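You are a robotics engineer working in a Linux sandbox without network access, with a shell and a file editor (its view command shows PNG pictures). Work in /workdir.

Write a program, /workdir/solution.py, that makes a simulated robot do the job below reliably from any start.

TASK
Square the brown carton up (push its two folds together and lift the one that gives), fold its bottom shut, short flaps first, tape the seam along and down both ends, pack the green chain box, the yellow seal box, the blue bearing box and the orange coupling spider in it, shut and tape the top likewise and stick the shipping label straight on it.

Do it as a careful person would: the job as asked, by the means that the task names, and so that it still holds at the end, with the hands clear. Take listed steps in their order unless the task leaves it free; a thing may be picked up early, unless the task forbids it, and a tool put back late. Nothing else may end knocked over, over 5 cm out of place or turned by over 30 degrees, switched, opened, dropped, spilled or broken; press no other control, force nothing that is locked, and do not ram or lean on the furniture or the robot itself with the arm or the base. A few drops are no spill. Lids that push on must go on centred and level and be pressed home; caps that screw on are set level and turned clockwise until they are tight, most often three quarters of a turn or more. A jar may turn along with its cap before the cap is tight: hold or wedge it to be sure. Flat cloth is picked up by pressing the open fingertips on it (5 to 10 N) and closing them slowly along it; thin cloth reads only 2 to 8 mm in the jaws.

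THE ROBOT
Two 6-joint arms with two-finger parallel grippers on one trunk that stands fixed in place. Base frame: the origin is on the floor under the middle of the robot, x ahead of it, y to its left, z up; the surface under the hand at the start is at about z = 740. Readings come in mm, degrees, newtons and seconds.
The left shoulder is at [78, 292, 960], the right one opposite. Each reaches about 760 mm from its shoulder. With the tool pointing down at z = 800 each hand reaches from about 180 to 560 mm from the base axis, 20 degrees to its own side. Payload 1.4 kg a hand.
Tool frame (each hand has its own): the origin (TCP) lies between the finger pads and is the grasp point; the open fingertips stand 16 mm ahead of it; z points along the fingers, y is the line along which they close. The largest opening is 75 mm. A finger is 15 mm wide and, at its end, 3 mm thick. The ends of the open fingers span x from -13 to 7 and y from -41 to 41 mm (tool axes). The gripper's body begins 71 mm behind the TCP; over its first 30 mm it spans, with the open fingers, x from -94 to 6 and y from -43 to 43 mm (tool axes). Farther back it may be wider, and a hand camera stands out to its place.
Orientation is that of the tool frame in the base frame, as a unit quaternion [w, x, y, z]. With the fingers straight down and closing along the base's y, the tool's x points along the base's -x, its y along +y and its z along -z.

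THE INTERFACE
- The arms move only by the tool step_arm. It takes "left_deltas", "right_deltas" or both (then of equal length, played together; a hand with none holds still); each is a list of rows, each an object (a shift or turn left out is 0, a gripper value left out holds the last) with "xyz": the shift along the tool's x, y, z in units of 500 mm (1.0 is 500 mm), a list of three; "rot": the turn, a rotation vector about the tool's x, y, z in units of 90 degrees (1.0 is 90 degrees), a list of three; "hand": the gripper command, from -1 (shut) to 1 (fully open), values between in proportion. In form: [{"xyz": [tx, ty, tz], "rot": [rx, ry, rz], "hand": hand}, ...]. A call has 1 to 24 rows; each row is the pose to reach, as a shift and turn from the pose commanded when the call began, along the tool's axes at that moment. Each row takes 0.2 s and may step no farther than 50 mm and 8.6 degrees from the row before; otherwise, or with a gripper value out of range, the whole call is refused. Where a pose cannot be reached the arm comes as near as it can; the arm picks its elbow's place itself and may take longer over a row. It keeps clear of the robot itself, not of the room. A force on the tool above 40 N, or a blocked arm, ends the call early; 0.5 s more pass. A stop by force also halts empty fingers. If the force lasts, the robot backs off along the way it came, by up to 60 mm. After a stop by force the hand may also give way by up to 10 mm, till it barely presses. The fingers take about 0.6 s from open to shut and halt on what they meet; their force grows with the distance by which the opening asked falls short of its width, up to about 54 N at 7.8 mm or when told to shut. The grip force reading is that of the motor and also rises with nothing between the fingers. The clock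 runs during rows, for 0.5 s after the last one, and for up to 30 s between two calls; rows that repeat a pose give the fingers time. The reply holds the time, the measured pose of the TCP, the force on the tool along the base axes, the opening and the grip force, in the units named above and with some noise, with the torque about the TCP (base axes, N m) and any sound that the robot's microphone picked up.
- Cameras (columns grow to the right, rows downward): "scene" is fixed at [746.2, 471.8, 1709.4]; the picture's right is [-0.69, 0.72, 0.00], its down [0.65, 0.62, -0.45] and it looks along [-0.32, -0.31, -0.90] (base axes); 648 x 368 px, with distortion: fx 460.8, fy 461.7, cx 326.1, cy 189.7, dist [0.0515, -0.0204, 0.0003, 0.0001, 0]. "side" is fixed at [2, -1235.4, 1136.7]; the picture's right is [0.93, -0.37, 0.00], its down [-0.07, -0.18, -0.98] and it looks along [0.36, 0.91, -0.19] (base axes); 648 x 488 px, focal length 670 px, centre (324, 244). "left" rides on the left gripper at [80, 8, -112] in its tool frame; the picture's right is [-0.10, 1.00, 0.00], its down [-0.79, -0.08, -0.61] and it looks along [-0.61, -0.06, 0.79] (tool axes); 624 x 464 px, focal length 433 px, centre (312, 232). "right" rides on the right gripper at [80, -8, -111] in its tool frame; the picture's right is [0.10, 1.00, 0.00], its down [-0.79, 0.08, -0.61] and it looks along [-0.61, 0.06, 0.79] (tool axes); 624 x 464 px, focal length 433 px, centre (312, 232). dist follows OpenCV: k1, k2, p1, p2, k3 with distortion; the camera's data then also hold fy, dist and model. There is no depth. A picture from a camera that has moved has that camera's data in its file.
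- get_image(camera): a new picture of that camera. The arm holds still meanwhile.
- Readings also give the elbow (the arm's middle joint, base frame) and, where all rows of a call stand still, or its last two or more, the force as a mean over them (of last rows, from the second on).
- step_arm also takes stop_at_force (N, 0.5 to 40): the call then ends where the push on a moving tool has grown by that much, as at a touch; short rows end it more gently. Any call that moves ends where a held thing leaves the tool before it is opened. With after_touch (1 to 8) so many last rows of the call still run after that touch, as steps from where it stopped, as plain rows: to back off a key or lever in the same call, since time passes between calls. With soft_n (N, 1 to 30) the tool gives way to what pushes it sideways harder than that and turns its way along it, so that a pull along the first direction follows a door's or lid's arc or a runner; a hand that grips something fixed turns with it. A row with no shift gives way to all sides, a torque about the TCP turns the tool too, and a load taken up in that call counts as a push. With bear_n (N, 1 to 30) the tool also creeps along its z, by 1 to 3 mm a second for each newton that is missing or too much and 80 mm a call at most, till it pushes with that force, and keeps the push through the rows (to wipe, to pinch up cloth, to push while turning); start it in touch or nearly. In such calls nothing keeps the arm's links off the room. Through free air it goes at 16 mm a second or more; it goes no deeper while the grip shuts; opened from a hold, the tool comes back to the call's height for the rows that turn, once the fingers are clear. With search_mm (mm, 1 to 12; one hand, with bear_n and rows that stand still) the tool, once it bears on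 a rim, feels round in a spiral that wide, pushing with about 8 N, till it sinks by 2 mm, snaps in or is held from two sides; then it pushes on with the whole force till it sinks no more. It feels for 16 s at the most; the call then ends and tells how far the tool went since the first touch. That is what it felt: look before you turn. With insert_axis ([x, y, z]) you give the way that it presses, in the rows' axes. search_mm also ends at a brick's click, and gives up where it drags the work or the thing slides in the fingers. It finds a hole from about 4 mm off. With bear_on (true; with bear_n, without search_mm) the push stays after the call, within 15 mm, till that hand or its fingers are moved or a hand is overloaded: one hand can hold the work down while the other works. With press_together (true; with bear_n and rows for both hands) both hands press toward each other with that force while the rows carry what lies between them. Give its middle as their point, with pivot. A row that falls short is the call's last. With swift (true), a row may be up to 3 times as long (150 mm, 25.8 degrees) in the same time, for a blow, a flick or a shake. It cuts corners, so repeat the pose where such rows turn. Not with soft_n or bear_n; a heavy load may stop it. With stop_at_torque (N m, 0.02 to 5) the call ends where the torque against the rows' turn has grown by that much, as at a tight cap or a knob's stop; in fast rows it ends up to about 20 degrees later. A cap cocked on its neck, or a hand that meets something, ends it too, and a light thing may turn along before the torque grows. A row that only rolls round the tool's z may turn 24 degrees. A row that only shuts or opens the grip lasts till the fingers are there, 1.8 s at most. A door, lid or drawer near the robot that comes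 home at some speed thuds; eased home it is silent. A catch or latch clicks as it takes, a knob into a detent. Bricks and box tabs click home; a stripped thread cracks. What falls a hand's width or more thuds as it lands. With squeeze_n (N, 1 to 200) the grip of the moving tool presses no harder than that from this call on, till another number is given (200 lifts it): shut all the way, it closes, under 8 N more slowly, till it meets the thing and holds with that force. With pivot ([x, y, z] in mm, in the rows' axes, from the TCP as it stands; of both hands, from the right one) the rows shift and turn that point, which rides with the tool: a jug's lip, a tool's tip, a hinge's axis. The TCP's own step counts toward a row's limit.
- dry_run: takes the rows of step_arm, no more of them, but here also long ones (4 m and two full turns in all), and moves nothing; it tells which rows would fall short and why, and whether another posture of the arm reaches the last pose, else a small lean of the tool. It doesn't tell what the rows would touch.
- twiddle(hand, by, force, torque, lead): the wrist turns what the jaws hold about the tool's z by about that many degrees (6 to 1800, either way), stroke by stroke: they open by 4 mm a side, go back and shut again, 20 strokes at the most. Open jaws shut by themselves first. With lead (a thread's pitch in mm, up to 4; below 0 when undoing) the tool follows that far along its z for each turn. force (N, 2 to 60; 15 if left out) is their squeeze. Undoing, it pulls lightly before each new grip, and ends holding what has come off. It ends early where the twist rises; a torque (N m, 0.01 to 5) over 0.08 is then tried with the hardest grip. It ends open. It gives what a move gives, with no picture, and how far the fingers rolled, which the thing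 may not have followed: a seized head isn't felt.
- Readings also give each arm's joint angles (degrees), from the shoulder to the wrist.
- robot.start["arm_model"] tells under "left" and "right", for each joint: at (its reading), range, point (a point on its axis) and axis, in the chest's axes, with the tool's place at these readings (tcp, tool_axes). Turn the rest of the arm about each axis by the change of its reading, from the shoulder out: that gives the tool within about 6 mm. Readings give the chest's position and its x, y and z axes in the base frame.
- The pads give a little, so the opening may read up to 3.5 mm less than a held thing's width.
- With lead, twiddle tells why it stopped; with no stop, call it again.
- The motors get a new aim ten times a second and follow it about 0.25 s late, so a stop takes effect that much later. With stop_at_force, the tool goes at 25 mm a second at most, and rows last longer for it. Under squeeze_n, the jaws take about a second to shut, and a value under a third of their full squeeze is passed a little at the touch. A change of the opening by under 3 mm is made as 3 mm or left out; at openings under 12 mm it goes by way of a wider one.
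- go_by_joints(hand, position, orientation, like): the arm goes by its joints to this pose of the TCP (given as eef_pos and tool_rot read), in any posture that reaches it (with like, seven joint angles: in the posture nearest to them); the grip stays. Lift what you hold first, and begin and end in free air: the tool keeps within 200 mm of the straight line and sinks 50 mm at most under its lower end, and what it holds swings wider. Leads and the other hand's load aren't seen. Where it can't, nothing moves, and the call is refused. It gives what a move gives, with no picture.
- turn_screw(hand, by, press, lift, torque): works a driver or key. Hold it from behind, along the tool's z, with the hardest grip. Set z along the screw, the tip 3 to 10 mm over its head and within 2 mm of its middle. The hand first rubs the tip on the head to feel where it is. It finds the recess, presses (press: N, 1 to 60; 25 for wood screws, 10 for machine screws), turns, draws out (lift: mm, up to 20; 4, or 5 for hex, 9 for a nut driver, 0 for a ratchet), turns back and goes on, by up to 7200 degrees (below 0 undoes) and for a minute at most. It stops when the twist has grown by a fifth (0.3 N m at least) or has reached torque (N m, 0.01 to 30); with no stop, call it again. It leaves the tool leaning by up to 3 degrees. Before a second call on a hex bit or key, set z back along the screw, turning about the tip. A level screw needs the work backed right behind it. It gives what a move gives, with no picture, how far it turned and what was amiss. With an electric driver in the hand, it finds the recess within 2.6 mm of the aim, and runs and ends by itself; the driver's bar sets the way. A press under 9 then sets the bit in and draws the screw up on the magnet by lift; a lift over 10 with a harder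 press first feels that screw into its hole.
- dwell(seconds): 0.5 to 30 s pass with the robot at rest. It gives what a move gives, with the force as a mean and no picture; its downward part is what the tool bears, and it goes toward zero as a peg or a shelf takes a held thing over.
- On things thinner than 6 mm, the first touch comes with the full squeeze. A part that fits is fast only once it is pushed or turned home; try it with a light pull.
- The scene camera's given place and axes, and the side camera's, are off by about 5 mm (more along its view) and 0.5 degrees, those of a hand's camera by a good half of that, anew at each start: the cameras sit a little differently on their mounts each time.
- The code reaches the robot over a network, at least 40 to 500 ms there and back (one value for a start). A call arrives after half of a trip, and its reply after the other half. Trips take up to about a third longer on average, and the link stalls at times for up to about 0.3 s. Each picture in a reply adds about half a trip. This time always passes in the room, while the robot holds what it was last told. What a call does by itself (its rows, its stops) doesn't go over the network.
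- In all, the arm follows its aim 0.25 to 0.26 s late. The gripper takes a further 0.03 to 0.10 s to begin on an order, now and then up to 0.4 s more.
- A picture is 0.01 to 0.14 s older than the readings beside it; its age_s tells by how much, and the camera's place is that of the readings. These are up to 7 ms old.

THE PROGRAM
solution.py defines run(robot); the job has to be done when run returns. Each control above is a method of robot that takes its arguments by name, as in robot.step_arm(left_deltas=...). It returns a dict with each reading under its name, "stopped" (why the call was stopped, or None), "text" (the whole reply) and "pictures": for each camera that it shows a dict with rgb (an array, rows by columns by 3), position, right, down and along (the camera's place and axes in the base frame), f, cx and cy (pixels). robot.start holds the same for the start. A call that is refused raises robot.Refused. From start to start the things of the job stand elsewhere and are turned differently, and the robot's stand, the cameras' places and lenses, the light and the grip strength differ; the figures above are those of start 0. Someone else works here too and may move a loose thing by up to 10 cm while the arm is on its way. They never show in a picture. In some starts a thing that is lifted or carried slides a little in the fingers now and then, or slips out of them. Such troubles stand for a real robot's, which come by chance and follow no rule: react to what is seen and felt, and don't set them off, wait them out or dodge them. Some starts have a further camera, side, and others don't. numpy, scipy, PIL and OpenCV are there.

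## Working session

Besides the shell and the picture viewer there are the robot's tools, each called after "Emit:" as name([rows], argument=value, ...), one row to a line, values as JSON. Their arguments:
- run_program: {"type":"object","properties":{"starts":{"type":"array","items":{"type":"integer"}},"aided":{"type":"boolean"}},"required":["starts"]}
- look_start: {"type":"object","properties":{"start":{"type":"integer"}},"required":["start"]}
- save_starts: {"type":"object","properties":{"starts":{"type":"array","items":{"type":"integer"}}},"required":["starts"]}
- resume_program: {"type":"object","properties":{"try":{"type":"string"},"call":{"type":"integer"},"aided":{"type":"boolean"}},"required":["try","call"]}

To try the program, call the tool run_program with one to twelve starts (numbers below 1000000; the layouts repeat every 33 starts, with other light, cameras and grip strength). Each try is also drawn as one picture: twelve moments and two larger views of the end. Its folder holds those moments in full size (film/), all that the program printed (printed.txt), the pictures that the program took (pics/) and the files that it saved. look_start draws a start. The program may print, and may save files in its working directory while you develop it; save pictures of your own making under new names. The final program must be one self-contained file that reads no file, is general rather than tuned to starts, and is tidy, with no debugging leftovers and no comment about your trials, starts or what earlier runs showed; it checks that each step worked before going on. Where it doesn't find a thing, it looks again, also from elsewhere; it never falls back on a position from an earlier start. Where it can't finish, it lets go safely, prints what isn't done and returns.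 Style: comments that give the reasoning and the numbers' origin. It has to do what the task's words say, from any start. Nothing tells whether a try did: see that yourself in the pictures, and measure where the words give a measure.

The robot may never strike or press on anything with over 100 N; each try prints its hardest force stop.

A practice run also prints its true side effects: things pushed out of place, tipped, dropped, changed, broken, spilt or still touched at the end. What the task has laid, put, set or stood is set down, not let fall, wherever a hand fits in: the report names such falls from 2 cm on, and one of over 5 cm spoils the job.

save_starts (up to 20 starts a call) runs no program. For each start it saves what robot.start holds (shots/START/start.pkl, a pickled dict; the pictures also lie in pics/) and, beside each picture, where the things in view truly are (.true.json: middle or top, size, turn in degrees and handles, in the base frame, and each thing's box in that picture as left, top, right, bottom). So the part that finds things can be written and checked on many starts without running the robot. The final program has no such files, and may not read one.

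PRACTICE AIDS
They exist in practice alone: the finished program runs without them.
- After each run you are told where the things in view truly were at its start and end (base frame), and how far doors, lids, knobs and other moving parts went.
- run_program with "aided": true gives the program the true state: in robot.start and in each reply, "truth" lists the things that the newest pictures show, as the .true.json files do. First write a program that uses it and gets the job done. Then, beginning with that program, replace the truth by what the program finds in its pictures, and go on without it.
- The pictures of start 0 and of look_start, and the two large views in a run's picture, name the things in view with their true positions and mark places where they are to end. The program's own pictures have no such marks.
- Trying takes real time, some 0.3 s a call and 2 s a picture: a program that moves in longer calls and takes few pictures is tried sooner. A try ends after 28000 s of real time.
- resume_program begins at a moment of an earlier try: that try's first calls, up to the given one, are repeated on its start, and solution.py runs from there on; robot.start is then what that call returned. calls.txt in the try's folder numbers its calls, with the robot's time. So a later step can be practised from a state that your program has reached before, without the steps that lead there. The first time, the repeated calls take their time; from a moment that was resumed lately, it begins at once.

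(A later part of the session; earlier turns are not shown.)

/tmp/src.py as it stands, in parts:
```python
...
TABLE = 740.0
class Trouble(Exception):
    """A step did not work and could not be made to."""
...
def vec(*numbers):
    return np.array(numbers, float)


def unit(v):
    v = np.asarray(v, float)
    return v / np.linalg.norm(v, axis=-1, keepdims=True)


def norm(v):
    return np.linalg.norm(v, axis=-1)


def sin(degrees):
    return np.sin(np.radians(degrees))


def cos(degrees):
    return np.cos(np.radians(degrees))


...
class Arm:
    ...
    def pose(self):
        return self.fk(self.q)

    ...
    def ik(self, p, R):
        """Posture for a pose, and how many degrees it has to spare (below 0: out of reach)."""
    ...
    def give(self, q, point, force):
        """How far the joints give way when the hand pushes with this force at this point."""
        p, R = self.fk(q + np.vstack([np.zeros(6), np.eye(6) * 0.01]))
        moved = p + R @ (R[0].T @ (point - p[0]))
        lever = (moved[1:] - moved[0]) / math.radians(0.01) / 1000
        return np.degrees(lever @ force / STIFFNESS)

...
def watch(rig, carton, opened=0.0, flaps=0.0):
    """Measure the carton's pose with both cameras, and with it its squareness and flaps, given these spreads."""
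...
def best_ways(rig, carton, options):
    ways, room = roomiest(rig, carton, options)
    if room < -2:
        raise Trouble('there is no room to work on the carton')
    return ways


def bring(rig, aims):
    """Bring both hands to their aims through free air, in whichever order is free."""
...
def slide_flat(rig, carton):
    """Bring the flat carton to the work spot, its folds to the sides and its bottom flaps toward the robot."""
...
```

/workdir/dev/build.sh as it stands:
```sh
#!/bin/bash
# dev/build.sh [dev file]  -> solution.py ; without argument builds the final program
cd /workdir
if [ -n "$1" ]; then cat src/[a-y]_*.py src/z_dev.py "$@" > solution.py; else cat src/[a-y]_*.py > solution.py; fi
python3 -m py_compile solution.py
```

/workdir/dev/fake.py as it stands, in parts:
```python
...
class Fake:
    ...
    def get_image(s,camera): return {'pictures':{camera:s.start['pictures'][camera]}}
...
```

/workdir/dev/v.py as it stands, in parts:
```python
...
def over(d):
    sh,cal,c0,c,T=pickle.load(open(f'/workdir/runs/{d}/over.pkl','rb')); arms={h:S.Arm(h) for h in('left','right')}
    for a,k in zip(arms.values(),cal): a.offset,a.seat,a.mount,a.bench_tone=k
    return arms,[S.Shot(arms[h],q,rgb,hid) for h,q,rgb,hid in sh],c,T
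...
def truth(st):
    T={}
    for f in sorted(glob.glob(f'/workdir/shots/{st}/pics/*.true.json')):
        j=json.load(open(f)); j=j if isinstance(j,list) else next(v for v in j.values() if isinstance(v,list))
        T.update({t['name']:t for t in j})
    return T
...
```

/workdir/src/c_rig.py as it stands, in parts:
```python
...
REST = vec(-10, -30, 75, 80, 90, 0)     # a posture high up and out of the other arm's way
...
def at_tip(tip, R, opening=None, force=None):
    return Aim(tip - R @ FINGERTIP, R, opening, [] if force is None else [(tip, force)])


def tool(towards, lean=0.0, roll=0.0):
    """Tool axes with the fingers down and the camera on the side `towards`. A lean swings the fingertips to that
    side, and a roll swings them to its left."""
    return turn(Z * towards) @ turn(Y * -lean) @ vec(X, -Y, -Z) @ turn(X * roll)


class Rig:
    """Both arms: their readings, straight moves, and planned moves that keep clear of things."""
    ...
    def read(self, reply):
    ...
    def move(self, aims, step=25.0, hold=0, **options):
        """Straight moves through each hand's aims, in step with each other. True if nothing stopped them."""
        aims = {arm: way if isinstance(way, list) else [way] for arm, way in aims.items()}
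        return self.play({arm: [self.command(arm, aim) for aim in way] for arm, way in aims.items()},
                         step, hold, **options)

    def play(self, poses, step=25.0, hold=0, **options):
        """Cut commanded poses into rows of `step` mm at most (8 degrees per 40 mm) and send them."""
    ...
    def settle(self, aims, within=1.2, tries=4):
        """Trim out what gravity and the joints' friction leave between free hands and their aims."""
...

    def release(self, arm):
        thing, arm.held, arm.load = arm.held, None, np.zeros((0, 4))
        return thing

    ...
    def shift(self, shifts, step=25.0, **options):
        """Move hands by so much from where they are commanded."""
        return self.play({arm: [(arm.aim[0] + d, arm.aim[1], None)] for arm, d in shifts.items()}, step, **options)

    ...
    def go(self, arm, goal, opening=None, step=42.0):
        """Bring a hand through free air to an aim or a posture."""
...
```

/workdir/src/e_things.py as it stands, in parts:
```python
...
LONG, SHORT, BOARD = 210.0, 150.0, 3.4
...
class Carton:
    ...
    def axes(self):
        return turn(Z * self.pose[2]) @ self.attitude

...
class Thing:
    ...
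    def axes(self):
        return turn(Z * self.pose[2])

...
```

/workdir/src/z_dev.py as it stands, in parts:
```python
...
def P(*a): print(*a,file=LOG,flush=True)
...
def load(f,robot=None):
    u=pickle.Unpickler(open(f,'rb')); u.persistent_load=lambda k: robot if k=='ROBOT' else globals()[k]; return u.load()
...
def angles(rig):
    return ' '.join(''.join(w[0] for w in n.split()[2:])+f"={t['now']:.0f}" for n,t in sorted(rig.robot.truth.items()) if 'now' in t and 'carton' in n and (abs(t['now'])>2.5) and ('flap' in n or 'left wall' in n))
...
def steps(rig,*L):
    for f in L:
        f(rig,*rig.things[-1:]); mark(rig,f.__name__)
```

```bash
cd /workdir && python3 - <<'E'
p='src/c_rig.py'; s=open(p).read()
s=s.replace('''    def release(self, arm):''','''    def correct(self, arm, error):
        """Trim a hand's later moves by this shift."""
        p, R = arm.pose
        arm.trim = arm.trim + arm.ik(p + error, R)[0] - arm.ik(p, R)[0]

    def release(self, arm):''')
open(p,'w').write(s)
E
cat > src/i_square.py <<'E'


# Heights of the flat carton's hinge lines: at the left fold, and at the right one, which lies on a layer of board.
FOLD_HEIGHTS = 3.4, 8.6


def at_fold(arm, carton, point, force=None, tilt=45, pitch=0):
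    """Aim that sets the upper edge of the shut fingertips on a point of a fold. A flat face would lock the fold."""
    R = tool(carton.pose[2] - 90, -pitch, tilt * arm.side)
    return at_tip(point + 3 * arm.side * R[:, 1], R, 0, force)


def fold_point(arm):
    return arm.tip - 3 * arm.side * arm.pose[1][:, 1]


def take_folds(rig, carton, offsets):
    """Bring the fingertips up against both folds. The push has a lever of only 3 mm there and loses half of what
    it misses the hinge line by, so heights are taken from a touch on the bench and corrected at every step."""
    def aims(gap, heights, force=None):
        return {arm: at_fold(arm, carton, vec(*carton.pose[:2], height)
                             - carton.axes[:, 0] * arm.side * ((LONG + SHORT) / 2 + gap), force)
                for arm, height in zip(rig.arms, heights)}

    best_ways(rig, carton, [{arm: [aim] for arm, aim in aims(18, [TABLE + 5] * 2).items()}])
    bring(rig, aims(18, [TABLE + 55] * 2))
    rig.move(aims(18, [TABLE + 14] * 2), 15)
    rig.settle(aims(18, [TABLE + 14] * 2))
    rig.move(aims(18, [TABLE + 3] * 2, -2.5 * Z), 5, hold=2)
    # With its lower edge on the bench, the 6 mm thick tip has its upper edge 4.2 mm high.
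    heights = [fold_point(arm)[2] + max(0.3, height + offset - 4.2)
               for arm, height, offset in zip(rig.arms, FOLD_HEIGHTS, offsets)]
    for gap in (16, 12, 8, 5, 2, -1, -4, -7):
        rig.move(aims(gap, heights), hold=1)
        for arm, height in zip(rig.arms, heights):
            rig.correct(arm, 0.7 * Z * (height - fold_point(arm)[2]))


def push_folds(rig, carton):
    """Push the folds together harder and harder, with the right one lifted. True once they give."""
    left, right = rig.arms
    a, c = fold_point(left), fold_point(right)
    span = norm(c - a)

    def aims(share, force):
        # Held so high, the carton can sag open by 40 degrees, which brings the folds 20 mm closer.
        low = a + Z * 20 * share
        line = unit(c + Z * 85 * share - low)
        return {left: at_fold(left, carton, low, line * force), right: at_fold(right, carton, low + line * span, -line * force)}

    rig.move(aims(0, 6), 8)
    rig.move(aims(1, 8), 10)
    before = norm(left.tip - right.tip)
    for force in range(11, 36, 3):
        moved = rig.move(aims(1, force), 8, hold=2)
        # The fingers and links bend by 0.5 mm a newton that the readings do not show.
        if norm(left.tip - right.tip) < before - 0.5 * (force - 8) - 11:
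            return a
        if not moved:
            break
    rig.move(aims(1, 6), 12)
    rig.move(aims(0, 5), 10)
    return None


def swing_open(rig, carton, a):
    """Lead the right fold round the lower corner till the carton leans over to the left as far as it goes (135
    degrees): from there it springs back to about square."""
    left, right = rig.arms
    along = carton.axes[:, 0]

    def corner(angle, reach=SHORT):
        return a + along * (LONG + reach * cos(angle)) + Z * reach * sin(angle)

    def lead(angle, push, press, reach=SHORT + 3):
        force = unit(a - corner(angle)) * push + unit(corner(angle, 0) - corner(angle)) * press
        share = np.clip((angle - 45) / 45, 0, 1)
        return at_fold(right, carton, corner(angle, reach), force, 45 - 13 * share, 15 * share)

    def lean_on(angle, press, reach=SHORT + 4):
        return at_fold(right, carton, corner(angle, reach), -Z * press - along * press / 9, 32, 15)

    stages = ((42, 8, 0), (50, 6, 2), (60, 5, 3), (70, 4, 5), (80, 4, 7), (90, 3, 9))
    rig.move({left: [at_fold(left, carton, a + Z, along * push) for _, push, _ in stages],
              right: [lead(*stage) for stage in stages]}, 10, hold=1)
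    rig.move({left: [at_fold(left, carton, a - along * 15 + Z * 4), at_fold(left, carton, a - along * 40 + Z * 90, tilt=25)],
              right: [lean_on(92, 10)] * 2}, 14)
    rig.go(left, REST, 75)
    rig.move({right: [lean_on(angle, 9) for angle in range(100, 141, 10)]}, 8, hold=5)
    rig.move({right: [lean_on(angle, 3) for angle in range(130, 95, -10)]
              + [lean_on(90, 0, SHORT + 8), lean_on(82, 0, SHORT + 20), lean_on(80, 0, SHORT + 60)]}, 10)
    carton.pose[:2], carton.opened[0] = (a + along * LONG / 2)[:2], 88


def square_up(rig, carton):
    for offsets in ((0, 0), (0, 1.5), (0, -1.5), (1.5, 0), (0, 3), (0, 0)):
        take_folds(rig, carton, offsets)
        a = push_folds(rig, carton)
        if a is not None:
            swing_open(rig, carton, a)
            watch(rig, carton, opened=8)
            return
        rig.move({arm: [at_fold(arm, carton, fold_point(arm) - carton.axes[:, 0] * arm.side * 15 + Z * up) for up in (0, 60)]
                  for arm in rig.arms}, 12)
        watch(rig, carton)
    raise Trouble('the folds did not give')
E
cat >> src/z_dev.py <<'E'
def verbose(show):
    """log a line after every play()"""
    f=Rig.play
    def g(rig,*a,**k):
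        r=f(rig,*a,**k); who=[fr.name for fr in traceback.extract_stack()[:-1] if 'solution' in fr.filename and fr.name not in('move','g','shift','grip')][-1]
        if who not in('go',): P('   ',rig.robot.n,who,show(rig))
        return r
    Rig.play=g
def peek(rig,cam='scene'):
    rig.robot.get_image(camera=cam); c=rig.robot.truth.get('brown carton',{}); return f"{np.round(c.get('centre',0)).astype(int)} {angles(rig)}"
E
cat > dev/s4.py <<'E'
FROM='036_start17/slide_flat'
def main(rig):
    verbose(lambda rig:f'{fold_point(rig.left)} {fold_point(rig.right)} d={norm(fold_point(rig.left)-fold_point(rig.right)):.1f} {peek(rig)}')
    steps(rig,square_up)
E
dev/build.sh dev/s4.py; ls runs/036_start17 | head -20
```

```text
calls.txt
clear_the_way.pkl
film
film.png
log.txt
pics
printed.txt
shots.pkl
slide_flat.pkl
solution.py
survey.pkl
trace.txt
```

Emit:
resume_program(try="036_start17", call=167, aided=true)

```text
start 17: the program ran to its end; ended at 374 s after 70 calls; force stops 0; side effects: none; picture: runs/037_start17/film.png
truly, at the start (base frame, mm): brown carton middle [461.0, 97.0, 742.0], turned -66.0 degrees; green chain box middle [470.0, 394.0, 752.0], turned 174.0 degrees; brown carton inside top [421.0, 79.0, 818.0], turned -66.0 degrees; yellow seal box middle [598.0, 308.0, 755.0], turned -13.0 degrees; blue bearing box middle [627.0, 459.0, 750.0], turned -10.0 degrees; orange coupling spider middle [653.0, 94.0, 749.0], turned -169.0 degrees; shipping label middle [478.0, -413.0, 815.0], turned -58.0 degrees; brown carton back bottom flap middle [442.0, -76.0, 751.0], turned to 0.0 degrees (shut 90.0, open 0.0); brown carton front bottom flap middle [380.0, 61.0, 742.0], turned to 0.0 degrees (shut 90.0, open 0.0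); brown carton left bottom flap middle [371.0, 90.0, 748.0], turned to 0.0 degrees (shut 90.0, open 0.0); brown carton right bottom flap middle [458.0, -102.0, 744.0], turned to -0.0 degrees (shut 90.0, open 0.0); brown carton back wall middle [523.0, -39.0, 751.0], turned to 178.0 degrees (shut 90.0, open 0.0); brown carton left wall middle [449.0, 125.0, 748.0], turned to 2.0 degrees (shut 90.0, open 0.0); red tape gun middle [506.0, -234.0, 769.0], turned -2.0 degrees; brown carton back top flap middle [604.0, -2.0, 751.0], turned to 0.0 degrees (shut 90.0, open 0.0); brown carton left top flap middle [526.0, 160.0, 748.0], turned to 0.0 degrees (shut 90.0, open 0.0)
truly, at the end (base frame, mm): brown carton middle [454.0, 254.0, 742.0], turned -91.0 degrees; green chain box middle [469.0, 421.0, 752.0], turned 136.0 degrees; brown carton inside top [410.0, 254.0, 819.0], turned -91.0 degrees; yellow seal box middle [542.0, 488.0, 755.0], turned 91.0 degrees; blue bearing box middle [627.0, 459.0, 750.0], turned -10.0 degrees; orange coupling spider middle [471.0, 506.0, 749.0], turned 121.0 degrees; shipping label middle [478.0, -413.0, 815.0], turned -58.0 degrees; brown carton right bottom flap middle [367.0, 75.0, 744.0], turned to -0.0 degrees (shut 90.0, open 0.0); brown carton right wall middle [452.0, 74.0, 744.0], turned to 2.0 degrees (shut 90.0, open 0.0); brown carton back bottom flap middle [363.0, 105.0, 751.0], turned to 0.4 degrees (shut 90.0, open 0.0); brown carton back wall middle [452.0, 104.0, 751.0], turned to 178.0 degrees (shut 90.0, open 0.0); brown carton right top flap middle [537.0, 73.0, 744.0], turned to -0.0 degrees (shut 90.0, open 0.0); brown carton front bottom flap middle [365.0, 255.0, 742.0], turned to -0.0 degrees (shut 90.0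, open 0.0); brown carton left bottom flap middle [370.0, 285.0, 748.0], turned to 0.3 degrees (shut 90.0, open 0.0); brown carton back top flap middle [541.0, 103.0, 751.0], turned to 0.4 degrees (shut 90.0, open 0.0); brown carton left wall middle [455.0, 284.0, 748.0], turned to 2.0 degrees (shut 90.0, open 0.0)
truly, parts that move: brown carton back bottom flap turns from 90 (shut) to 0 (open) degrees: 0 at the start, 0 to 0.4 on the way, 0.4 at the end; brown carton front bottom flap turns from 90 (shut) to 0 (open) degrees: 0 at the start, 0 to 0.2 on the way, -0 at the end; brown carton left bottom flap turns from 90 (shut) to 0 (open) degrees: 0 at the start, 0 to 0.3 on the way, 0.3 at the end; brown carton right bottom flap turns from 90 (shut) to 0 (open) degrees: -0 at the start, -0 to -0 on the way, -0 at the end; brown carton back wall turns from 90 (shut) to 0 (open) degrees: 178 at the start, 177.4 to 178 on the way, 178 at the end; brown carton left wall turns from 90 (shut) to 0 (open) degrees: 2 at the start, 2 to 2.6 on the way, 2 at the end; brown carton back top flap turns from 90 (shut) to 0 (open) degrees: 0 at the start, 0 to 0.4 on the way, 0.4 at the end; brown carton left top flap turns from 90 (shut) to 0 (open) degrees: 0 at the start, 0 to 0.4 on the way, 0.4 at the end
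```

```bash
cd /workdir && cut -c1-170 runs/037_start17/log.txt | head -60
```

```text
    170 take_folds [439.7 260.  753.8] [ 436.5 -137.7  754.1] d=397.7 [452 143 742] 
    172 settle [442.1 260.5 754.7] [ 436.2 -137.   754.1] d=397.5 [452 143 742] 
    174 settle [438.2 259.  752.4] [ 436.2 -137.   754.1] d=396.0 [452 143 742] 
    176 settle [441.3 259.  753.8] [ 436.2 -137.   754.1] d=396.0 [452 143 742] 
    178 take_folds [442.5 261.4 741. ] [ 436.5 -138.4  740. ] d=399.8 [452 143 742] 
    180 take_folds [440.4 258.3 742.1] [ 435.6 -134.9  743.2] d=393.2 [452 143 742] 
    182 take_folds [439.6 254.7 742.2] [ 434.3 -129.9  743.9] d=384.6 [452 143 742] 
    184 take_folds [439.5 252.4 741.4] [ 435.  -126.7  744.7] d=379.2 [452 143 742] 
    186 take_folds [439.5 249.6 741.8] [ 434.9 -123.7  744.5] d=373.3 [452 143 742] 
    188 take_folds [440.1 246.9 741.6] [ 435.4 -119.1  744.6] d=366.0 [452 143 742] 
    190 take_folds [439.9 243.9 741.1] [ 435.2 -116.1  744.8] d=360.1 [452 143 742] 
    192 take_folds [439.5 241.  741. ] [ 434.5 -114.4  743.5] d=355.4 [452 144 742] 
    194 take_folds [439.9 239.8 740.8] [ 435.3 -113.8  742.7] d=353.6 [452 143 742] 
    196 push_folds [440.  239.8 742.4] [ 434.7 -112.8  743.4] d=352.7 [452 143 742] 
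    198 push_folds [440.8 238.5 759.3] [ 435.6 -106.3  824.5] d=350.9 [453 144 777] 
    200 push_folds [440.5 238.  761.7] [ 434.7 -106.   825.9] d=349.9 [452 144 779] 
    202 push_folds [439.8 237.  761.4] [ 434.4 -105.1  825.8] d=348.1 [452 144 778] 
    204 push_folds [439.  235.5 761.2] [ 435.  -103.9  828.1] d=346.0 [452 144 779] 
    206 push_folds [439.1 234.7 762.1] [ 434.7 -103.3  828.6] d=344.5 [452 144 780] 
    208 push_folds [438.  233.6 763.1] [ 433.7 -102.5  828.8] d=342.5 [451 144 780] 
    210 push_folds [438.1 233.1 763.3] [ 434.  -101.8  828.4] d=341.2 [452 144 780] 
    212 push_folds [437.5 232.  763.8] [ 434.7 -101.1  829.8] d=339.6 [452 144 780] 
    214 push_folds [434.1 200.  793.2] [428.9 -68.4 868.3] d=278.8 [451 112 830] lw=3
    216 swing_open [437.7 234.4 761. ] [422.5 -47.6 852. ] d=296.7 [453 185 778] 
    218 swing_open [442.2 280.  830.2] [426.   17.8 873.6] d=266.3 [454 254 742] 
    221 swing_open [ 264.8  329.5 1213.6] [425.8 130.6 818.3] d=470.9 [454 254 742] 
    223 swing_open [ 264.8  329.5 1213.6] [438.   -5.9 947.6] d=461.8 [454 254 742] 
ll last):
  File "solution.py", line 1559, in run
    main(rig)
    ~~~~^^^^^
  File "solution.py", line 1580, in main
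    steps(rig,square_up)
    ~~~~~^^^^^^^^^^^^^^^
  File "solution.py", line 1566, in steps
    f(rig,*rig.things[-1:]); mark(rig,f.__name__)
    ~^^^^^^^^^^^^^^^^^^^^^^
  File "solution.py", line 1494, in square_up
    watch(rig, carton, opened=8)
    ~~~~~^^^^^^^^^^^^^^^^^^^^^^^
  File "solution.py", line 1539, in g
    r=f(*a,**k); P('  ',name,a[0].robot.n if isinstance(a[0],Rig) else '',show(r,*a,**k)); return r
  File "solution.py", line 1286, in watch
    raise Trouble('the carton is not seen as it should be')
<run_path>.Trouble: the carton is not seen as it should be

MARK crash 237 t=374 real=303
```

```bash
cd /workdir && ls runs/037_start17/pics | sed -n '1,200p' | tr '\n' ' ' | cut -c1-900; sed -n 10,30p runs/037_start17/trace.txt | cut -c1-200; ls start0/pics; cat dev/mont.py
```

```text
205_scene.json 205_scene.png 207_scene.json 207_scene.png 209_scene.json 209_scene.png 211_scene.json 211_scene.png 213_scene.json 213_scene.png 215_scene.json 215_scene.png 217_scene.json 217_scene.png 219_scene.json 219_scene.png 221_scene.json 221_scene.png 223_scene.json 223_scene.png 225_scene.json 225_scene.png 227_scene.json 227_scene.png 229_scene.json 229_scene.png 231_scene.json 231_scene.png 233_scene.json 233_scene.png 235_scene.json 235_scene.png 237_scene.json 237_scene.png 239_scene.json 239_scene.png 241_scene.json 241_scene.png 243_scene.json 243_scene.png 245_scene.json 245_scene.png 247_scene.json 247_scene.png 249_scene.json 249_scene.png 251_scene.json 251_scene.png 253_scene.json 253_scene.png 256_scene.json 256_scene.png 258_scene.json 258_scene.png 260_left.json 260_left.png 262_right.json 262_right.png 264_left.json 264_left.png 266_right.json 266_right.png 268_l
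184 308 main/steps/square_up/take_folds/move L[447 271 751] F[3 4 2] g0 R[ 447 -132  765] F[ 3 -1  0] g0  
186 309 main/steps/square_up/take_folds/move L[447 268 751] F[2 4 4] g0 R[ 447 -129  766] F[ 0  0 -1] g0  
188 310 main/steps/square_up/take_folds/move L[448 265 751] F[1 4 3] g0 R[ 447 -124  766] F[ 1  0 -1] g0  
190 311 main/steps/square_up/take_folds/move L[448 262 751] F[2 5 4] g0 R[ 447 -121  766] F[ 0  0 -1] g0  
192 312 main/steps/square_up/take_folds/move L[448 260 751] F[2 6 2] g0 R[ 447 -119  766] F[ 1 -2 -1] g0  
194 313 main/steps/square_up/take_folds/move L[448 258 751] F[3 8 4] g0 R[ 448 -118  764] F[-1 -3  0] g0  
196 314 main/steps/square_up/push_folds/move L[447 258 752] F[2 8 2] g0 R[ 447 -118  765] F[ 3 -7 -2] g0  
198 316 main/steps/square_up/push_folds/move L[449 257 769] F[ 2  8 -3] g0 R[ 448 -112  847] F[ 0 -8 -1] g0  
200 318 main/steps/square_up/push_folds/move L[448 256 771] F[ 1 12 -2] g0 R[ 447 -111  848] F[  0 -11   2] g0  
202 319 main/steps/square_up/push_folds/move L[448 255 771] F[ 1 13 -3] g0 R[ 446 -111  848] F[  1 -12   2] g0  
204 321 main/steps/square_up/push_folds/move L[447 254 771] F[ 1 16 -4] g0 R[ 447 -110  850] F[ -2 -14   2] g0  
206 322 main/steps/square_up/push_folds/move L[447 253 772] F[-2 17 -3] g0 R[ 447 -109  851] F[ -3 -17   4] g0  
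208 324 main/steps/square_up/push_folds/move L[446 252 772] F[-1 20 -4] g0 R[ 446 -108  850] F[  2 -20   3] g0  
210 325 main/steps/square_up/push_folds/move L[446 252 773] F[-2 23 -4] g0 R[ 446 -107  851] F[ -1 -23   4] g0  
212 327 main/steps/square_up/push_folds/move L[446 251 774] F[ 1 24 -5] g0 R[ 446 -107  852] F[ -1 -24   5] g0  
214 328 main/steps/square_up/push_folds/move L[440 219 800] F[ 1 12 -7] g0 R[438 -78 888] F[ -1 -12   5] g0  
216 334 main/steps/square_up/swing_open/move L[444 254 769] F[-2 14 16] g0 R[432 -36 882] F[ -2 -24   5] g0  
218 336 main/steps/square_up/swing_open/move L[452 296 844] F[3 1 0] g0 R[433  24 906] F[0 0 1] g0  
220 340 main/steps/square_up/swing_open/go L[ 259  337 1239] F[-1  1 -1] g75 R[433  24 906] F[1 0 0] g0  
221 345 main/steps/square_up/swing_open/move L[ 260  337 1238] F[ 0  1 -1] g75 R[430 140 855] F[-2 -3  0] g0  
223 350 main/steps/square_up/swing_open/move L[ 260  337 1239] F[ 0  0 -2] g75 R[445  -4 979] F[ 1  1 -1] g0  
000_left.json
000_left.png
000_right.json
000_right.png
000_scene.json
000_scene.png
000_side.json
000_side.png
import sys,glob
from PIL import Image,ImageDraw
# usage: mont.py cols scale files...
cols=int(sys.argv[1]); sc=float(sys.argv[2]); fs=sys.argv[3:]
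ims=[]
for f in fs:
    crop=None
    if '@' in f: f,c=f.split('@'); crop=[int(x) for x in c.split(',')]
    for g in sorted(glob.glob(f)):
        im=Image.open(g).convert('RGB')
        if crop: im=im.crop(crop)
        im=im.resize((int(im.width*sc),int(im.height*sc)),Image.LANCZOS)
        ImageDraw.Draw(im).text((3,3),g.split('/')[-1][:-4],fill=(255,255,0)); ims.append(im)
w=max(i.width for i in ims);h=max(i.height for i in ims)
M=Image.new('RGB',(w*min(cols,len(ims)),h*((len(ims)+cols-1)//cols)))
for j,i in enumerate(ims): M.paste(i,(w*(j%cols),h*(j//cols)))
M.save('/tmp/m.png'); print(M.size)
```

```bash
cd /workdir/runs/037_start17/pics && python3 ../../../dev/mont.py 2 1 24[79]_scene.png 25[13]_scene.png
```

```text
(1296, 736)
```

View /tmp/m.png

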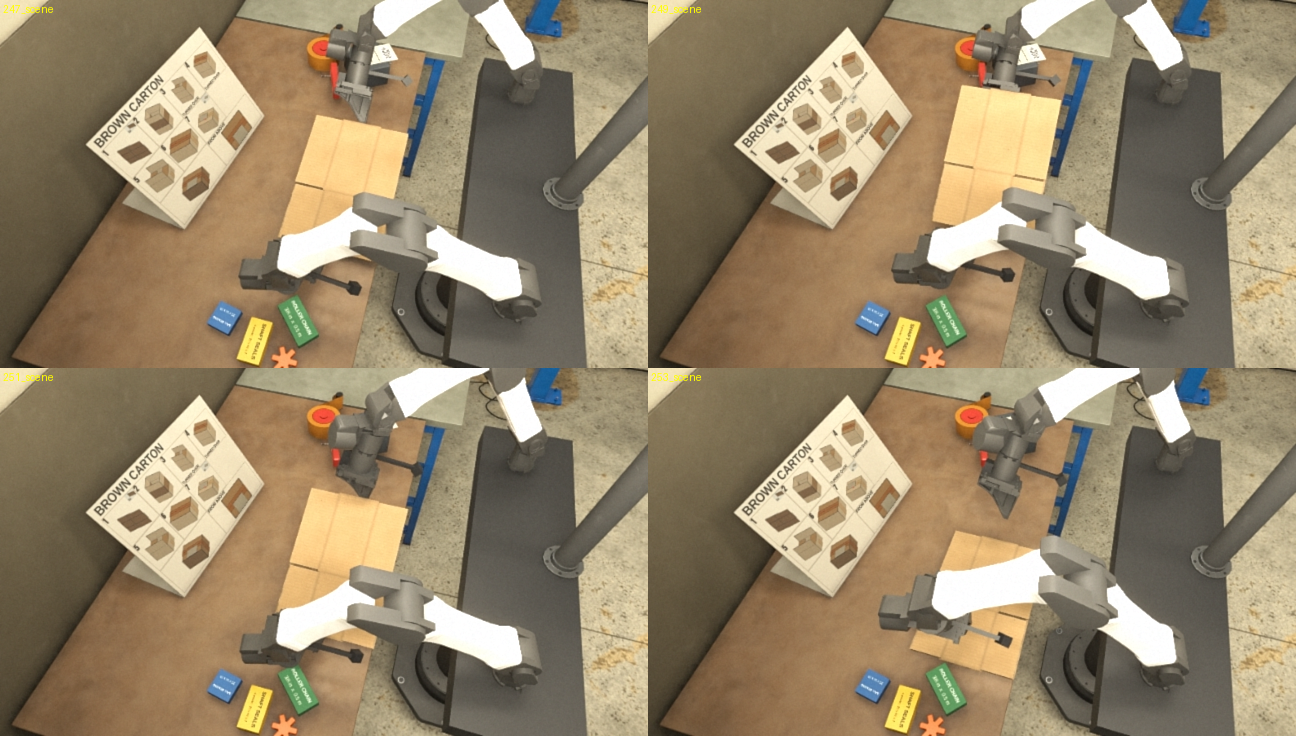

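```bash
cd /workdir
cat > dev/s5.py <<'E'
FROM='036_start17/slide_flat'
def lw(rig):
    rig.robot.get_image(camera='scene'); T=rig.robot.truth; return T['brown carton left wall']['now']
def main(rig):
    carton=rig.things[-1]; left,right=rig.arms; e=carton.axes[:,0]
    first=True
    for tl,wl,tr_,wr in ((35,0,45,6),(45,0,45,6),(35,0,45,4),(35,0,45,8),(45,0,45,8),(45,0,45,4),(45,0,45,10),(45,0,52,5),(28,0,45,6),(45,3,45,6),(35,0,35,9)):
        Rr={left:tool(carton.pose[2]-90,0,tl),right:tool(carton.pose[2]-90,0,-tr_)}; W={left:wl,right:wr}
        def aim(arm,pt,f=None): return at_tip(pt+(3+W[arm]/2)*arm.side*Rr[arm][:,1],Rr[arm],W[arm],f)
        def edge(arm): return arm.tip-(3+arm.opening/2)*arm.side*arm.pose[1][:,1]
        H={left:(6+wl)*sin(tl),right:(6+wr)*sin(tr_)}
        def aims(gap,up,down=0,push=0):
            return {a:aim(a,vec(*carton.pose[:2],lev[a]+H[a]+up)-e*a.side*(180+gap),-Z*down+e*a.side*push) for a in rig.arms}
        if first:
            lev={left:737,right:736}
            bring(rig,aims(18,55)); rig.move(aims(18,10),15); rig.settle(aims(18,10)); first=False
        else: rig.move(aims(18,8),8,hold=3)
        rig.move(aims(12,0,1.5),5,hold=1)
        z0=[edge(a)[2]-lev[a] for a in rig.arms]
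        rig.move({a:[aims(0,0,1.5)[a],aims(0,0,1.5,6)[a]] for a in rig.arms},4,hold=1)
        a,c=edge(left),edge(right); span=norm(c-a)
        o=f'{tl},{wl} {tr_},{wr} w={left.opening:.1f},{right.opening:.1f} H={H[left]:.1f},{H[right]:.1f} z0={z0[0]:.1f},{z0[1]:.1f} z={a[2]-lev[left]:.1f},{c[2]-lev[right]:.1f} d={span:.0f}:'
        def pr(share,force):
            low=a+Z*5*share; line=unit(c+Z*28*share-low)
            return {left:aim(left,low,line*force),right:aim(right,low+line*span,-line*force)}
        for F in (7,10,13,16,19,22):
            rig.move(pr(1,F),8,hold=2); t=lw(rig); o+=f' {F}:{t:.1f}'
            if t>5: break
        o+=f' d={norm(edge(left)-edge(right)):.0f} z={edge(left)[2]-a[2]:.0f},{edge(right)[2]-c[2]:.0f}'
        rig.move(pr(1,4),10); rig.move(pr(0,2),8); 
        carton.pose[:2]=((edge(left)+edge(right))/2)[:2]
        rig.move(aims(18,3),8); P(rig.robot.n,o,'->',lw(rig))
        cc=rig.robot.truth['brown carton']['centre']; carton.pose[:2]=cc[0]-14,cc[1]-75-6
E
dev/build.sh dev/s5.py
```

```text
(no output)
```

Emit:
resume_program(try="036_start17", call=167, aided=true)

```text
start 17: the program ran to its end; ended at 456 s after 146 calls; force stops 0; side effects: none; picture: runs/038_start17/film.png
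truly, at the start (base frame, mm): brown carton middle [461.0, 97.0, 742.0], turned -66.0 degrees; green chain box middle [470.0, 394.0, 752.0], turned 174.0 degrees; brown carton inside top [421.0, 79.0, 818.0], turned -66.0 degrees; yellow seal box middle [598.0, 308.0, 755.0], turned -13.0 degrees; blue bearing box middle [627.0, 459.0, 750.0], turned -10.0 degrees; orange coupling spider middle [653.0, 94.0, 749.0], turned -169.0 degrees; shipping label middle [478.0, -413.0, 815.0], turned -58.0 degrees; brown carton back bottom flap middle [442.0, -76.0, 751.0], turned to 0.0 degrees (shut 90.0, open 0.0); brown carton front bottom flap middle [380.0, 61.0, 742.0], turned to 0.0 degrees (shut 90.0, open 0.0); brown carton left bottom flap middle [371.0, 90.0, 748.0], turned to 0.0 degrees (shut 90.0, open 0.0); brown carton right bottom flap middle [458.0, -102.0, 744.0], turned to -0.0 degrees (shut 90.0, open 0.0); brown carton back wall middle [523.0, -39.0, 751.0], turned to 178.0 degrees (shut 90.0, open 0.0); brown carton left wall middle [449.0, 125.0, 748.0], turned to 2.0 degrees (shut 90.0, open 0.0); red tape gun middle [506.0, -234.0, 769.0], turned -2.0 degrees; brown carton back top flap middle [604.0, -2.0, 751.0], turned to 0.0 degrees (shut 90.0, open 0.0); brown carton left top flap middle [526.0, 160.0, 748.0], turned to 0.0 degrees (shut 90.0, open 0.0)
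truly, at the end (base frame, mm): brown carton middle [438.0, 127.0, 742.0], turned -89.0 degrees; green chain box middle [469.0, 421.0, 752.0], turned 136.0 degrees; brown carton inside top [394.0, 127.0, 818.0], turned -89.0 degrees; yellow seal box middle [542.0, 488.0, 755.0], turned 91.0 degrees; blue bearing box middle [627.0, 459.0, 750.0], turned -10.0 degrees; orange coupling spider middle [471.0, 506.0, 749.0], turned 121.0 degrees; shipping label middle [478.0, -413.0, 815.0], turned -58.0 degrees; brown carton left wall middle [438.0, 158.0, 748.0], turned to 2.0 degrees (shut 90.0, open 0.0); brown carton right wall middle [440.0, -53.0, 744.0], turned to 2.0 degrees (shut 90.0, open 0.0); brown carton left bottom flap middle [353.0, 157.0, 748.0], turned to 0.0 degrees (shut 90.0, open 0.0); brown carton right bottom flap middle [355.0, -53.0, 744.0], turned to 0.1 degrees (shut 90.0, open 0.0); brown carton left top flap middle [523.0, 158.0, 748.0], turned to 0.0 degrees (shut 90.0, open 0.0); brown carton back wall middle [440.0, -22.0, 751.0], turned to 178.0 degrees (shut 90.0, open 0.0); brown carton right top flap middle [525.0, -52.0, 744.0], turned to 0.0 degrees (shut 90.0, open 0.0); brown carton back bottom flap middle [351.0, -23.0, 751.0], turned to 0.0 degrees (shut 90.0, open 0.0); brown carton front bottom flap middle [349.0, 127.0, 742.0], turned to 0.3 degrees (shut 90.0, open 0.0)
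truly, parts that move: brown carton back bottom flap turns from 90 (shut) to 0 (open) degrees: 0 at the start, 0 to 0 on the way, 0 at the end; brown carton front bottom flap turns from 90 (shut) to 0 (open) degrees: 0 at the start, 0 to 0.3 on the way, 0.3 at the end; brown carton left bottom flap turns from 90 (shut) to 0 (open) degrees: 0 at the start, 0 to 0 on the way, 0 at the end; brown carton right bottom flap turns from 90 (shut) to 0 (open) degrees: -0 at the start, -0 to 0.1 on the way, 0.1 at the end; brown carton back wall turns from 90 (shut) to 0 (open) degrees: 178 at the start, 165 to 178 on the way, 178 at the end; brown carton left wall turns from 90 (shut) to 0 (open) degrees: 2 at the start, 2 to 15 on the way, 2 at the end; brown carton back top flap turns from 90 (shut) to 0 (open) degrees: 0 at the start, 0 to 0 on the way, 0 at the end; brown carton left top flap turns from 90 (shut) to 0 (open) degrees: 0 at the start, 0 to 0 on the way, 0 at the end
```

```bash
cd /workdir && cat > dev/lg.sh <<'E'
#!/bin/bash
d=$(ls -d /workdir/runs/* | tail -1); n=$(basename $d | cut -c1-3)
for d in /workdir/runs/${n}_*; do echo "== $(basename $d)"; grep -v '^  File\|^    [~^]\|^    [a-z]' $d/log.txt | tail -n ${1:-60} | cut -c1-${2:-190}; done
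E
dev/lg.sh
```

```text
== 038_start17
182 35,0 45,6 w=0.0,5.2 H=3.4,8.5 z0=2.9,7.8 z=4.3,8.4 d=355: 7:2.0 10:2.6 13:12.3 d=348 z=5,28 -> 2.0
195 45,0 45,6 w=0.0,5.5 H=4.2,8.5 z0=3.9,8.2 z=5.0,9.2 d=355: 7:2.2 10:4.7 13:13.2 d=347 z=6,27 -> 2.0
208 35,0 45,4 w=0.0,5.2 H=3.4,7.1 z0=3.1,7.7 z=3.8,9.1 d=354: 7:2.0 10:4.2 13:13.6 d=348 z=7,28 -> 2.0
221 35,0 45,8 w=0.0,7.0 H=3.4,9.9 z0=2.8,9.1 z=4.6,10.2 d=354: 7:2.0 10:2.0 13:10.6 d=348 z=6,27 -> 2.0
234 45,0 45,8 w=0.0,7.0 H=4.2,9.9 z0=3.9,9.2 z=4.6,10.2 d=355: 7:2.0 10:5.0 13:13.3 d=348 z=6,28 -> 2.0
245 45,0 45,4 w=0.0,4.2 H=4.2,7.1 z0=4.2,7.0 z=4.5,8.1 d=355: 7:2.2 10:5.9 d=351 z=6,26 -> 2.0
264 45,0 45,10 w=0.0,10.1 H=4.2,11.3 z0=4.0,11.1 z=5.0,12.2 d=355: 7:2.0 10:2.0 13:2.0 16:2.0 19:2.0 22:2.0 d=279 z=45,58 -> 2.0
275 45,0 52,5 w=0.0,4.4 H=4.2,8.7 z0=3.7,7.7 z=4.3,9.9 d=355: 7:2.3 10:6.0 d=351 z=4,26 -> 2.0
288 28,0 45,6 w=0.0,4.7 H=2.8,8.5 z0=2.6,7.9 z=3.4,8.3 d=354: 7:2.0 10:2.0 13:11.5 d=348 z=5,26 -> 2.0
301 45,3 45,6 w=1.8,4.7 H=6.4,8.5 z0=4.9,7.8 z=5.9,8.9 d=355: 7:2.0 10:4.6 13:15.0 d=348 z=7,30 -> 2.0
312 35,0 35,9 w=0.0,7.8 H=3.4,8.6 z0=2.0,8.3 z=2.8,8.4 d=354: 7:3.3 10:7.4 d=350 z=5,28 -> 2.0
```

```bash
cd /workdir
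cat > src/i_square.py <<'E'


def at_fold(arm, carton, point, force=None, tilt=42, pitch=0, opening=5):
    """Aim that sets the upper edge of the fingertips on a point of a fold; a flat face would lock the fold."""
    R = tool(carton.pose[2] - 90, -pitch, tilt * arm.side)
    opening = opening if arm.name == 'right' else 0
    return at_tip(point + (3 + opening / 2) * arm.side * R[:, 1], R, opening, force)


def fold_point(arm):
    return arm.tip - (3 + arm.opening / 2) * arm.side * arm.pose[1][:, 1]


def take_folds(rig, carton, tilt):
    """Bring the fingertips up against both folds. The push has a lever of only 3 mm there and must meet the hinge
    lines within 2 mm. They lie 3.4 and 8.6 mm high, so the tips slide in along the bench, the left ones shut
    and the right ones 5 mm apart: tilted, their upper edges then have just these heights."""
    def aims(gap, up, down=0, push=0):
        inward = carton.axes[:, 0]
        return {arm: at_fold(arm, carton, vec(*carton.pose[:2], levels[arm] + up) - inward * arm.side * (180 + gap),
                             inward * arm.side * push - Z * down, tilt) for arm in rig.arms}

    levels = {rig.left: TABLE + 6 * sin(tilt), rig.right: TABLE + 11 * sin(tilt)}
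    best_ways(rig, carton, [{arm: [aim] for arm, aim in aims(18, 0).items()}])
    bring(rig, aims(18, 55))
    rig.move(aims(18, 10), 15)
    rig.settle(aims(18, 10))
    rig.move(aims(18, -2, 2.5), 5, hold=2)
    levels = {arm: fold_point(arm)[2] for arm in rig.arms}
    rig.move(aims(12, 0, 1.5), 5, hold=1)
    rig.move({arm: [aims(0, 0, 1.5, push)[arm] for push in (0, 6)] for arm in rig.arms}, 4, hold=1)


def push_folds(rig, carton, tilt):
    """Push the folds together and lift the right one. Returns the left fold's place if the carton opens."""
    left, right = rig.arms
    a, c = fold_point(left), fold_point(right)

    def push(rise, force):
        low = a + Z * 5 * (rise > 0)
        line = unit(c + Z * rise - low)
        return {left: at_fold(left, carton, low, line * force, tilt),
                right: at_fold(right, carton, low + line * norm(c - a), -line * force, tilt)}

    # Lifted, the upper layer's weight no longer holds it shut, and it gives at 10 to 13 N; over 22 the tips slip.
    for force in (7, 10, 13, 16):
        rig.move(push(28, force), 8, hold=2)
    before = norm(left.tip - right.tip)
    for force in (13, 19):
        rig.move(push(95, force), 8, hold=2)
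        # Opened that far, the folds are 20 mm closer; far more means that a tip has slipped off.
        closer = before - norm(left.tip - right.tip)
        if closer > 11:
            return a if closer < 55 and fold_point(left)[2] < a[2] + 18 else None
    rig.move(push(95, 6), 12)
    rig.move(push(0, 4), 10)
    return None


def swing_open(rig, carton, a):
    """Lead the right fold round the lower corner till the carton leans over to the left as far as it goes (135
    degrees): from there it springs back to about square."""
    left, right = rig.arms
    along = carton.axes[:, 0]

    def corner(angle, reach=SHORT):
        return a + along * (LONG + reach * cos(angle)) + Z * reach * sin(angle)

    def lead(angle, push, press):
        force = unit(a - corner(angle)) * push + unit(corner(angle, 0) - corner(angle)) * press
        share = np.clip((angle - 45) / 45, 0, 1)
        return at_fold(right, carton, corner(angle, SHORT + 3 * share), force, 42 - 10 * share, 15 * share)

    def lean_on(angle, press, reach=SHORT + 4):
        return at_fold(right, carton, corner(angle, reach), -Z * press - along * press / 9, 32, 15)

    stages = ((50, 7, 2), (60, 5, 3), (70, 4, 5), (80, 4, 7), (90, 3, 9))
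    rig.move({left: [at_fold(left, carton, a + Z, along * push) for _, push, _ in stages],
              right: [lead(*stage) for stage in stages]}, 10, hold=1)
    rig.move({left: [at_fold(left, carton, a - along * 15 + Z * 4), at_fold(left, carton, a - along * 40 + Z * 90, tilt=25)],
              right: [lean_on(92, 10)] * 2}, 14)
    rig.go(left, REST, 75)
    rig.move({right: [lean_on(angle, 9) for angle in range(100, 141, 10)]}, 8, hold=5)
    rig.move({right: [lean_on(angle, 3) for angle in range(130, 95, -10)]
              + [lean_on(90, 0, SHORT + 8), lean_on(82, 0, SHORT + 20), lean_on(80, 0, SHORT + 60)]}, 10)
    carton.pose[:2], carton.opened[0] = (a + along * LONG / 2)[:2], 88


def square_up(rig, carton):
    for tilt in (42, 47, 37, 42, 52):
        take_folds(rig, carton, tilt)
        a = push_folds(rig, carton, tilt)
        if a is not None:
            swing_open(rig, carton, a)
            watch(rig, carton, opened=8)
            return
        rig.move({arm: [at_fold(arm, carton, fold_point(arm) - carton.axes[:, 0] * arm.side * 15 + Z * up) for up in (0, 60)]
                  for arm in rig.arms}, 12)
        slide_flat(rig, carton)
    raise Trouble('the folds did not give')
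E
dev/build.sh dev/s4.py
```

```text
(no output)
```

Emit:
resume_program(try="036_start17", call=167, aided=true)

```text
start 17: the program ran to its end; ended at 343 s after 36 calls; force stops 0; side effects: none; picture: runs/039_start17/film.png
truly, at the start (base frame, mm): brown carton middle [461.0, 97.0, 742.0], turned -66.0 degrees; green chain box middle [470.0, 394.0, 752.0], turned 174.0 degrees; brown carton inside top [421.0, 79.0, 818.0], turned -66.0 degrees; yellow seal box middle [598.0, 308.0, 755.0], turned -13.0 degrees; blue bearing box middle [627.0, 459.0, 750.0], turned -10.0 degrees; orange coupling spider middle [653.0, 94.0, 749.0], turned -169.0 degrees; shipping label middle [478.0, -413.0, 815.0], turned -58.0 degrees; brown carton back bottom flap middle [442.0, -76.0, 751.0], turned to 0.0 degrees (shut 90.0, open 0.0); brown carton front bottom flap middle [380.0, 61.0, 742.0], turned to 0.0 degrees (shut 90.0, open 0.0); brown carton left bottom flap middle [371.0, 90.0, 748.0], turned to 0.0 degrees (shut 90.0, open 0.0); brown carton right bottom flap middle [458.0, -102.0, 744.0], turned to -0.0 degrees (shut 90.0, open 0.0); brown carton back wall middle [523.0, -39.0, 751.0], turned to 178.0 degrees (shut 90.0, open 0.0); brown carton left wall middle [449.0, 125.0, 748.0], turned to 2.0 degrees (shut 90.0, open 0.0); red tape gun middle [506.0, -234.0, 769.0], turned -2.0 degrees; brown carton back top flap middle [604.0, -2.0, 751.0], turned to 0.0 degrees (shut 90.0, open 0.0); brown carton left top flap middle [526.0, 160.0, 748.0], turned to 0.0 degrees (shut 90.0, open 0.0)
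truly, at the end (base frame, mm): brown carton middle [455.0, 141.0, 742.0], turned -89.0 degrees; green chain box middle [469.0, 421.0, 752.0], turned 136.0 degrees; brown carton inside top [411.0, 140.0, 818.0], turned -89.0 degrees; yellow seal box middle [542.0, 488.0, 755.0], turned 91.0 degrees; blue bearing box middle [627.0, 459.0, 750.0], turned -10.0 degrees; orange coupling spider middle [471.0, 506.0, 749.0], turned 121.0 degrees; shipping label middle [478.0, -413.0, 815.0], turned -58.0 degrees; brown carton back bottom flap middle [367.0, 127.0, 895.0], turned to 0.0 degrees (shut 90.0, open 0.0); brown carton right bottom flap middle [372.0, 26.0, 818.0], turned to -0.0 degrees (shut 90.0, open 0.0); brown carton right wall middle [457.0, 28.0, 818.0], turned to 85.0 degrees (shut 90.0, open 0.0); brown carton back wall middle [455.0, 128.0, 895.0], turned to 95.0 degrees (shut 90.0, open 0.0); brown carton right top flap middle [542.0, 29.0, 818.0], turned to -0.0 degrees (shut 90.0, open 0.0); brown carton back top flap middle [544.0, 130.0, 895.0], turned to 0.0 degrees (shut 90.0, open 0.0); brown carton left bottom flap middle [368.0, 240.0, 819.0], turned to 0.0 degrees (shut 90.0, open 0.0); brown carton left wall middle [453.0, 242.0, 819.0], turned to 85.0 degrees (shut 90.0, open 0.0); brown carton front bottom flap middle [366.0, 140.0, 743.0], turned to 1.3 degrees (shut 90.0, open 0.0)
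truly, parts that move: brown carton back bottom flap turns from 90 (shut) to 0 (open) degrees: 0 at the start, 0 to 0 on the way, 0 at the end; brown carton front bottom flap turns from 90 (shut) to 0 (open) degrees: 0 at the start, 0 to 1.3 on the way, 1.3 at the end; brown carton left bottom flap turns from 90 (shut) to 0 (open) degrees: 0 at the start, 0 to 0 on the way, 0 at the end; brown carton right bottom flap turns from 90 (shut) to 0 (open) degrees: -0 at the start, -0 to -0 on the way, -0 at the end; brown carton back wall turns from 90 (shut) to 0 (open) degrees: 178 at the start, 45 to 178 on the way, 95 at the end; brown carton left wall turns from 90 (shut) to 0 (open) degrees: 2 at the start, 2 to 135 on the way, 85 at the end; brown carton back top flap turns from 90 (shut) to 0 (open) degrees: 0 at the start, 0 to 0 on the way, 0 at the end; brown carton left top flap turns from 90 (shut) to 0 (open) degrees: 0 at the start, 0 to 0 on the way, 0 at the end
```

```bash
cd /workdir && dev/lg.sh
```

```text
== 039_start17
    170 take_folds [440.9 249.6 763.2] [ 436.3 -137.4  758. ] d=387.0 [452 143 742] 
    172 settle [440.  258.8 753.6] [ 436.1 -136.4  757.9] d=395.2 [452 143 742] 
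    174 take_folds [441.9 261.7 740.6] [ 435.4 -137.4  743.2] d=399.1 [452 143 742] 
    176 take_folds [441.8 257.8 741.1] [ 434.9 -134.4  743.3] d=392.3 [452 143 742] 
    178 take_folds [438.9 239.1 741.7] [ 436.4 -115.9  743.8] d=355.1 [451 142 742] 
    180 push_folds [437.3 237.7 747.3] [ 435.9 -113.4  771.2] d=351.9 [450 142 752] 
    182 push_folds [437.5 236.5 747.8] [ 435.8 -113.3  771.7] d=350.6 [451 142 750] lw=6
    184 push_folds [436.4 235.4 748.7] [ 435.8 -111.3  772.2] d=347.5 [450 141 745] lw=13
    186 push_folds [436.3 235.1 750.4] [ 435.7 -110.1  773.5] d=346.0 [450 141 745] lw=14
    188 push_folds [435.5 224.1 759.2] [436.5 -93.2 839.6] d=327.3 [449 128 750] lw=45
    190 swing_open [438.5 238.3 742.4] [429.6  32.2 890.2] d=253.8 [450 139 743] lw=92
    192 swing_open [438.1 276.7 830.2] [431.   35.5 890.2] d=248.6 [450 139 742] lw=92
    195 swing_open [ 268.1  293.4 1215.1] [435.7 148.7 845.2] d=431.1 [456 150 742] lw=135
    197 swing_open [ 268.1  293.4 1215.1] [437.3  -4.1 947. ] d=434.7 [455 141 742] lw=85
   watch 202 0.91 [443.  128.1 -89.8] op[85.]  | lw=85
MARK square_up 203 t=343 real=64
```

```bash
cd /workdir && ls runs/016_start1; grep -n "at1\|^free\| free" runs/016_start1/log.txt | cut -c1-200 | head -30; python3 - <<'E'
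import json,glob
j=json.load(open('/workdir/shots/0/pics/000_scene.true.json')); j=j if isinstance(j,list) else next(v for v in j.values() if isinstance(v,list))
for t in j:
    if 'left wall' in t['name'] or 'inside' in t['name'] or t['name']=='brown carton': print(t)
E
```

```text
calls.txt
film
film.png
hist.pkl
log.txt
pics
printed.txt
solution.py
5:[40s] at135: C[354,99,742] yaw-86 tilt0 lw=135.0 | L e[0,-2,-1] F[-1,0,-1] g0 | R e[0,12,22] F[0,-7,19] g0
16:[52s]    free: C[352,88,742] yaw-85 tilt0 lw=83.6 | L e[0,-2,-1] F[0,-1,0] g0 | R e[0,0,-3] F[0,0,0] g0
17:[52s] free: C[352,88,742] yaw-85 tilt0 lw=83.6 | L e[0,-2,-1] F[0,-1,0] g0 | R e[0,0,-3] F[0,0,0] g0
18:[65s] at150: C[346,151,742] yaw-88 tilt0 lw=135.0 | L e[0,-2,-1] F[0,0,0] g0 | R e[-1,7,17] F[-1,-8,18] g0
29:[78s]    free: C[345,167,742] yaw-87 tilt0 lw=89.1 | L e[0,-2,-1] F[0,0,-1] g0 | R e[1,0,-2] F[0,0,-1] g0
31:[84s]    free: C[346,171,742] yaw-87 tilt0 lw=89.9 | L e[0,-2,-1] F[0,0,-1] g0 | R e[0,0,-5] F[0,-1,-1] g0
33:[88s]    free: C[346,171,742] yaw-87 tilt0 lw=87.9 | L e[0,-2,-1] F[0,0,0] g0 | R e[-1,2,-1] F[-2,-1,-1] g0
35:[92s]    free: C[346,171,742] yaw-87 tilt0 lw=87.9 | L e[0,-2,-1] F[0,0,0] g0 | R e[1,1,-3] F[-1,1,-1] g0
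36:[92s] free: C[346,171,742] yaw-87 tilt0 lw=87.9 | L e[0,-2,-1] F[0,0,0] g0 | R e[1,1,-3] F[-1,1,-1] g0
37:[106s] at165: C[343,268,742] yaw-91 tilt0 lw=135.0 | L e[0,-2,-1] F[0,-1,-1] g0 | R e[-1,32,54] F[-2,-13,34] g0
48:[118s]    free: C[342,276,742] yaw-91 tilt0 lw=92.2 | L e[0,-2,-1] F[1,-1,-1] g0 | R e[1,1,-2] F[0,-2,-2] g0
53:[125s]    free: C[341,283,742] yaw-91 tilt0 lw=105.0 | L e[0,-2,-1] F[0,-1,-2] g0 | R e[-1,-2,-5] F[3,2,1] g0
57:[130s]    free: C[342,284,742] yaw-91 tilt0 lw=100.6 | L e[0,-2,-1] F[0,0,-1] g0 | R e[1,1,1] F[0,0,1] g0
60:[134s]    free: C[343,285,742] yaw-90 tilt0 lw=96.5 | L e[0,-2,-1] F[0,-1,-1] g0 | R e[1,-1,-3] F[-1,0,0] g0
62:[139s]    free: C[343,286,742] yaw-90 tilt0 lw=92.3 | L e[0,-2,-1] F[1,-1,-1] g0 | R e[1,-1,-4] F[3,3,0] g0
64:[143s]    free: C[343,286,742] yaw-90 tilt0 lw=92.3 | L e[0,-2,-1] F[0,0,0] g0 | R e[1,0,-1] F[-2,-1,0] g0
65:[143s] free: C[343,286,742] yaw-90 tilt0 lw=92.3 | L e[0,-2,-1] F[0,0,0] g0 | R e[1,0,-1] F[-2,-1,0] g0
{'name': 'brown carton', 'centre': [435.0, 64.0, 742.0], 'size': [210.0, 101.0, 4.0], 'yaw': -67.0, 'tilt': 0, 'foot_top_z': [740.0, 743.0]}
{'name': 'brown carton inside', 'top': [394.0, 46.0, 818.0], 'size': [198.0, 138.0], 'yaw': -67.0}
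{'name': 'brown carton left wall', 'centre': [423.0, 91.0, 748.0], 'moves': 'turns', 'axis': [-0.92, -0.39, 0.0], 'pivot': [452.0, 22.0, 749.0], 'now': 2.0, 'shut_open': [90.0, 0.0], 'box': [268, 152, 342, 208]}
```

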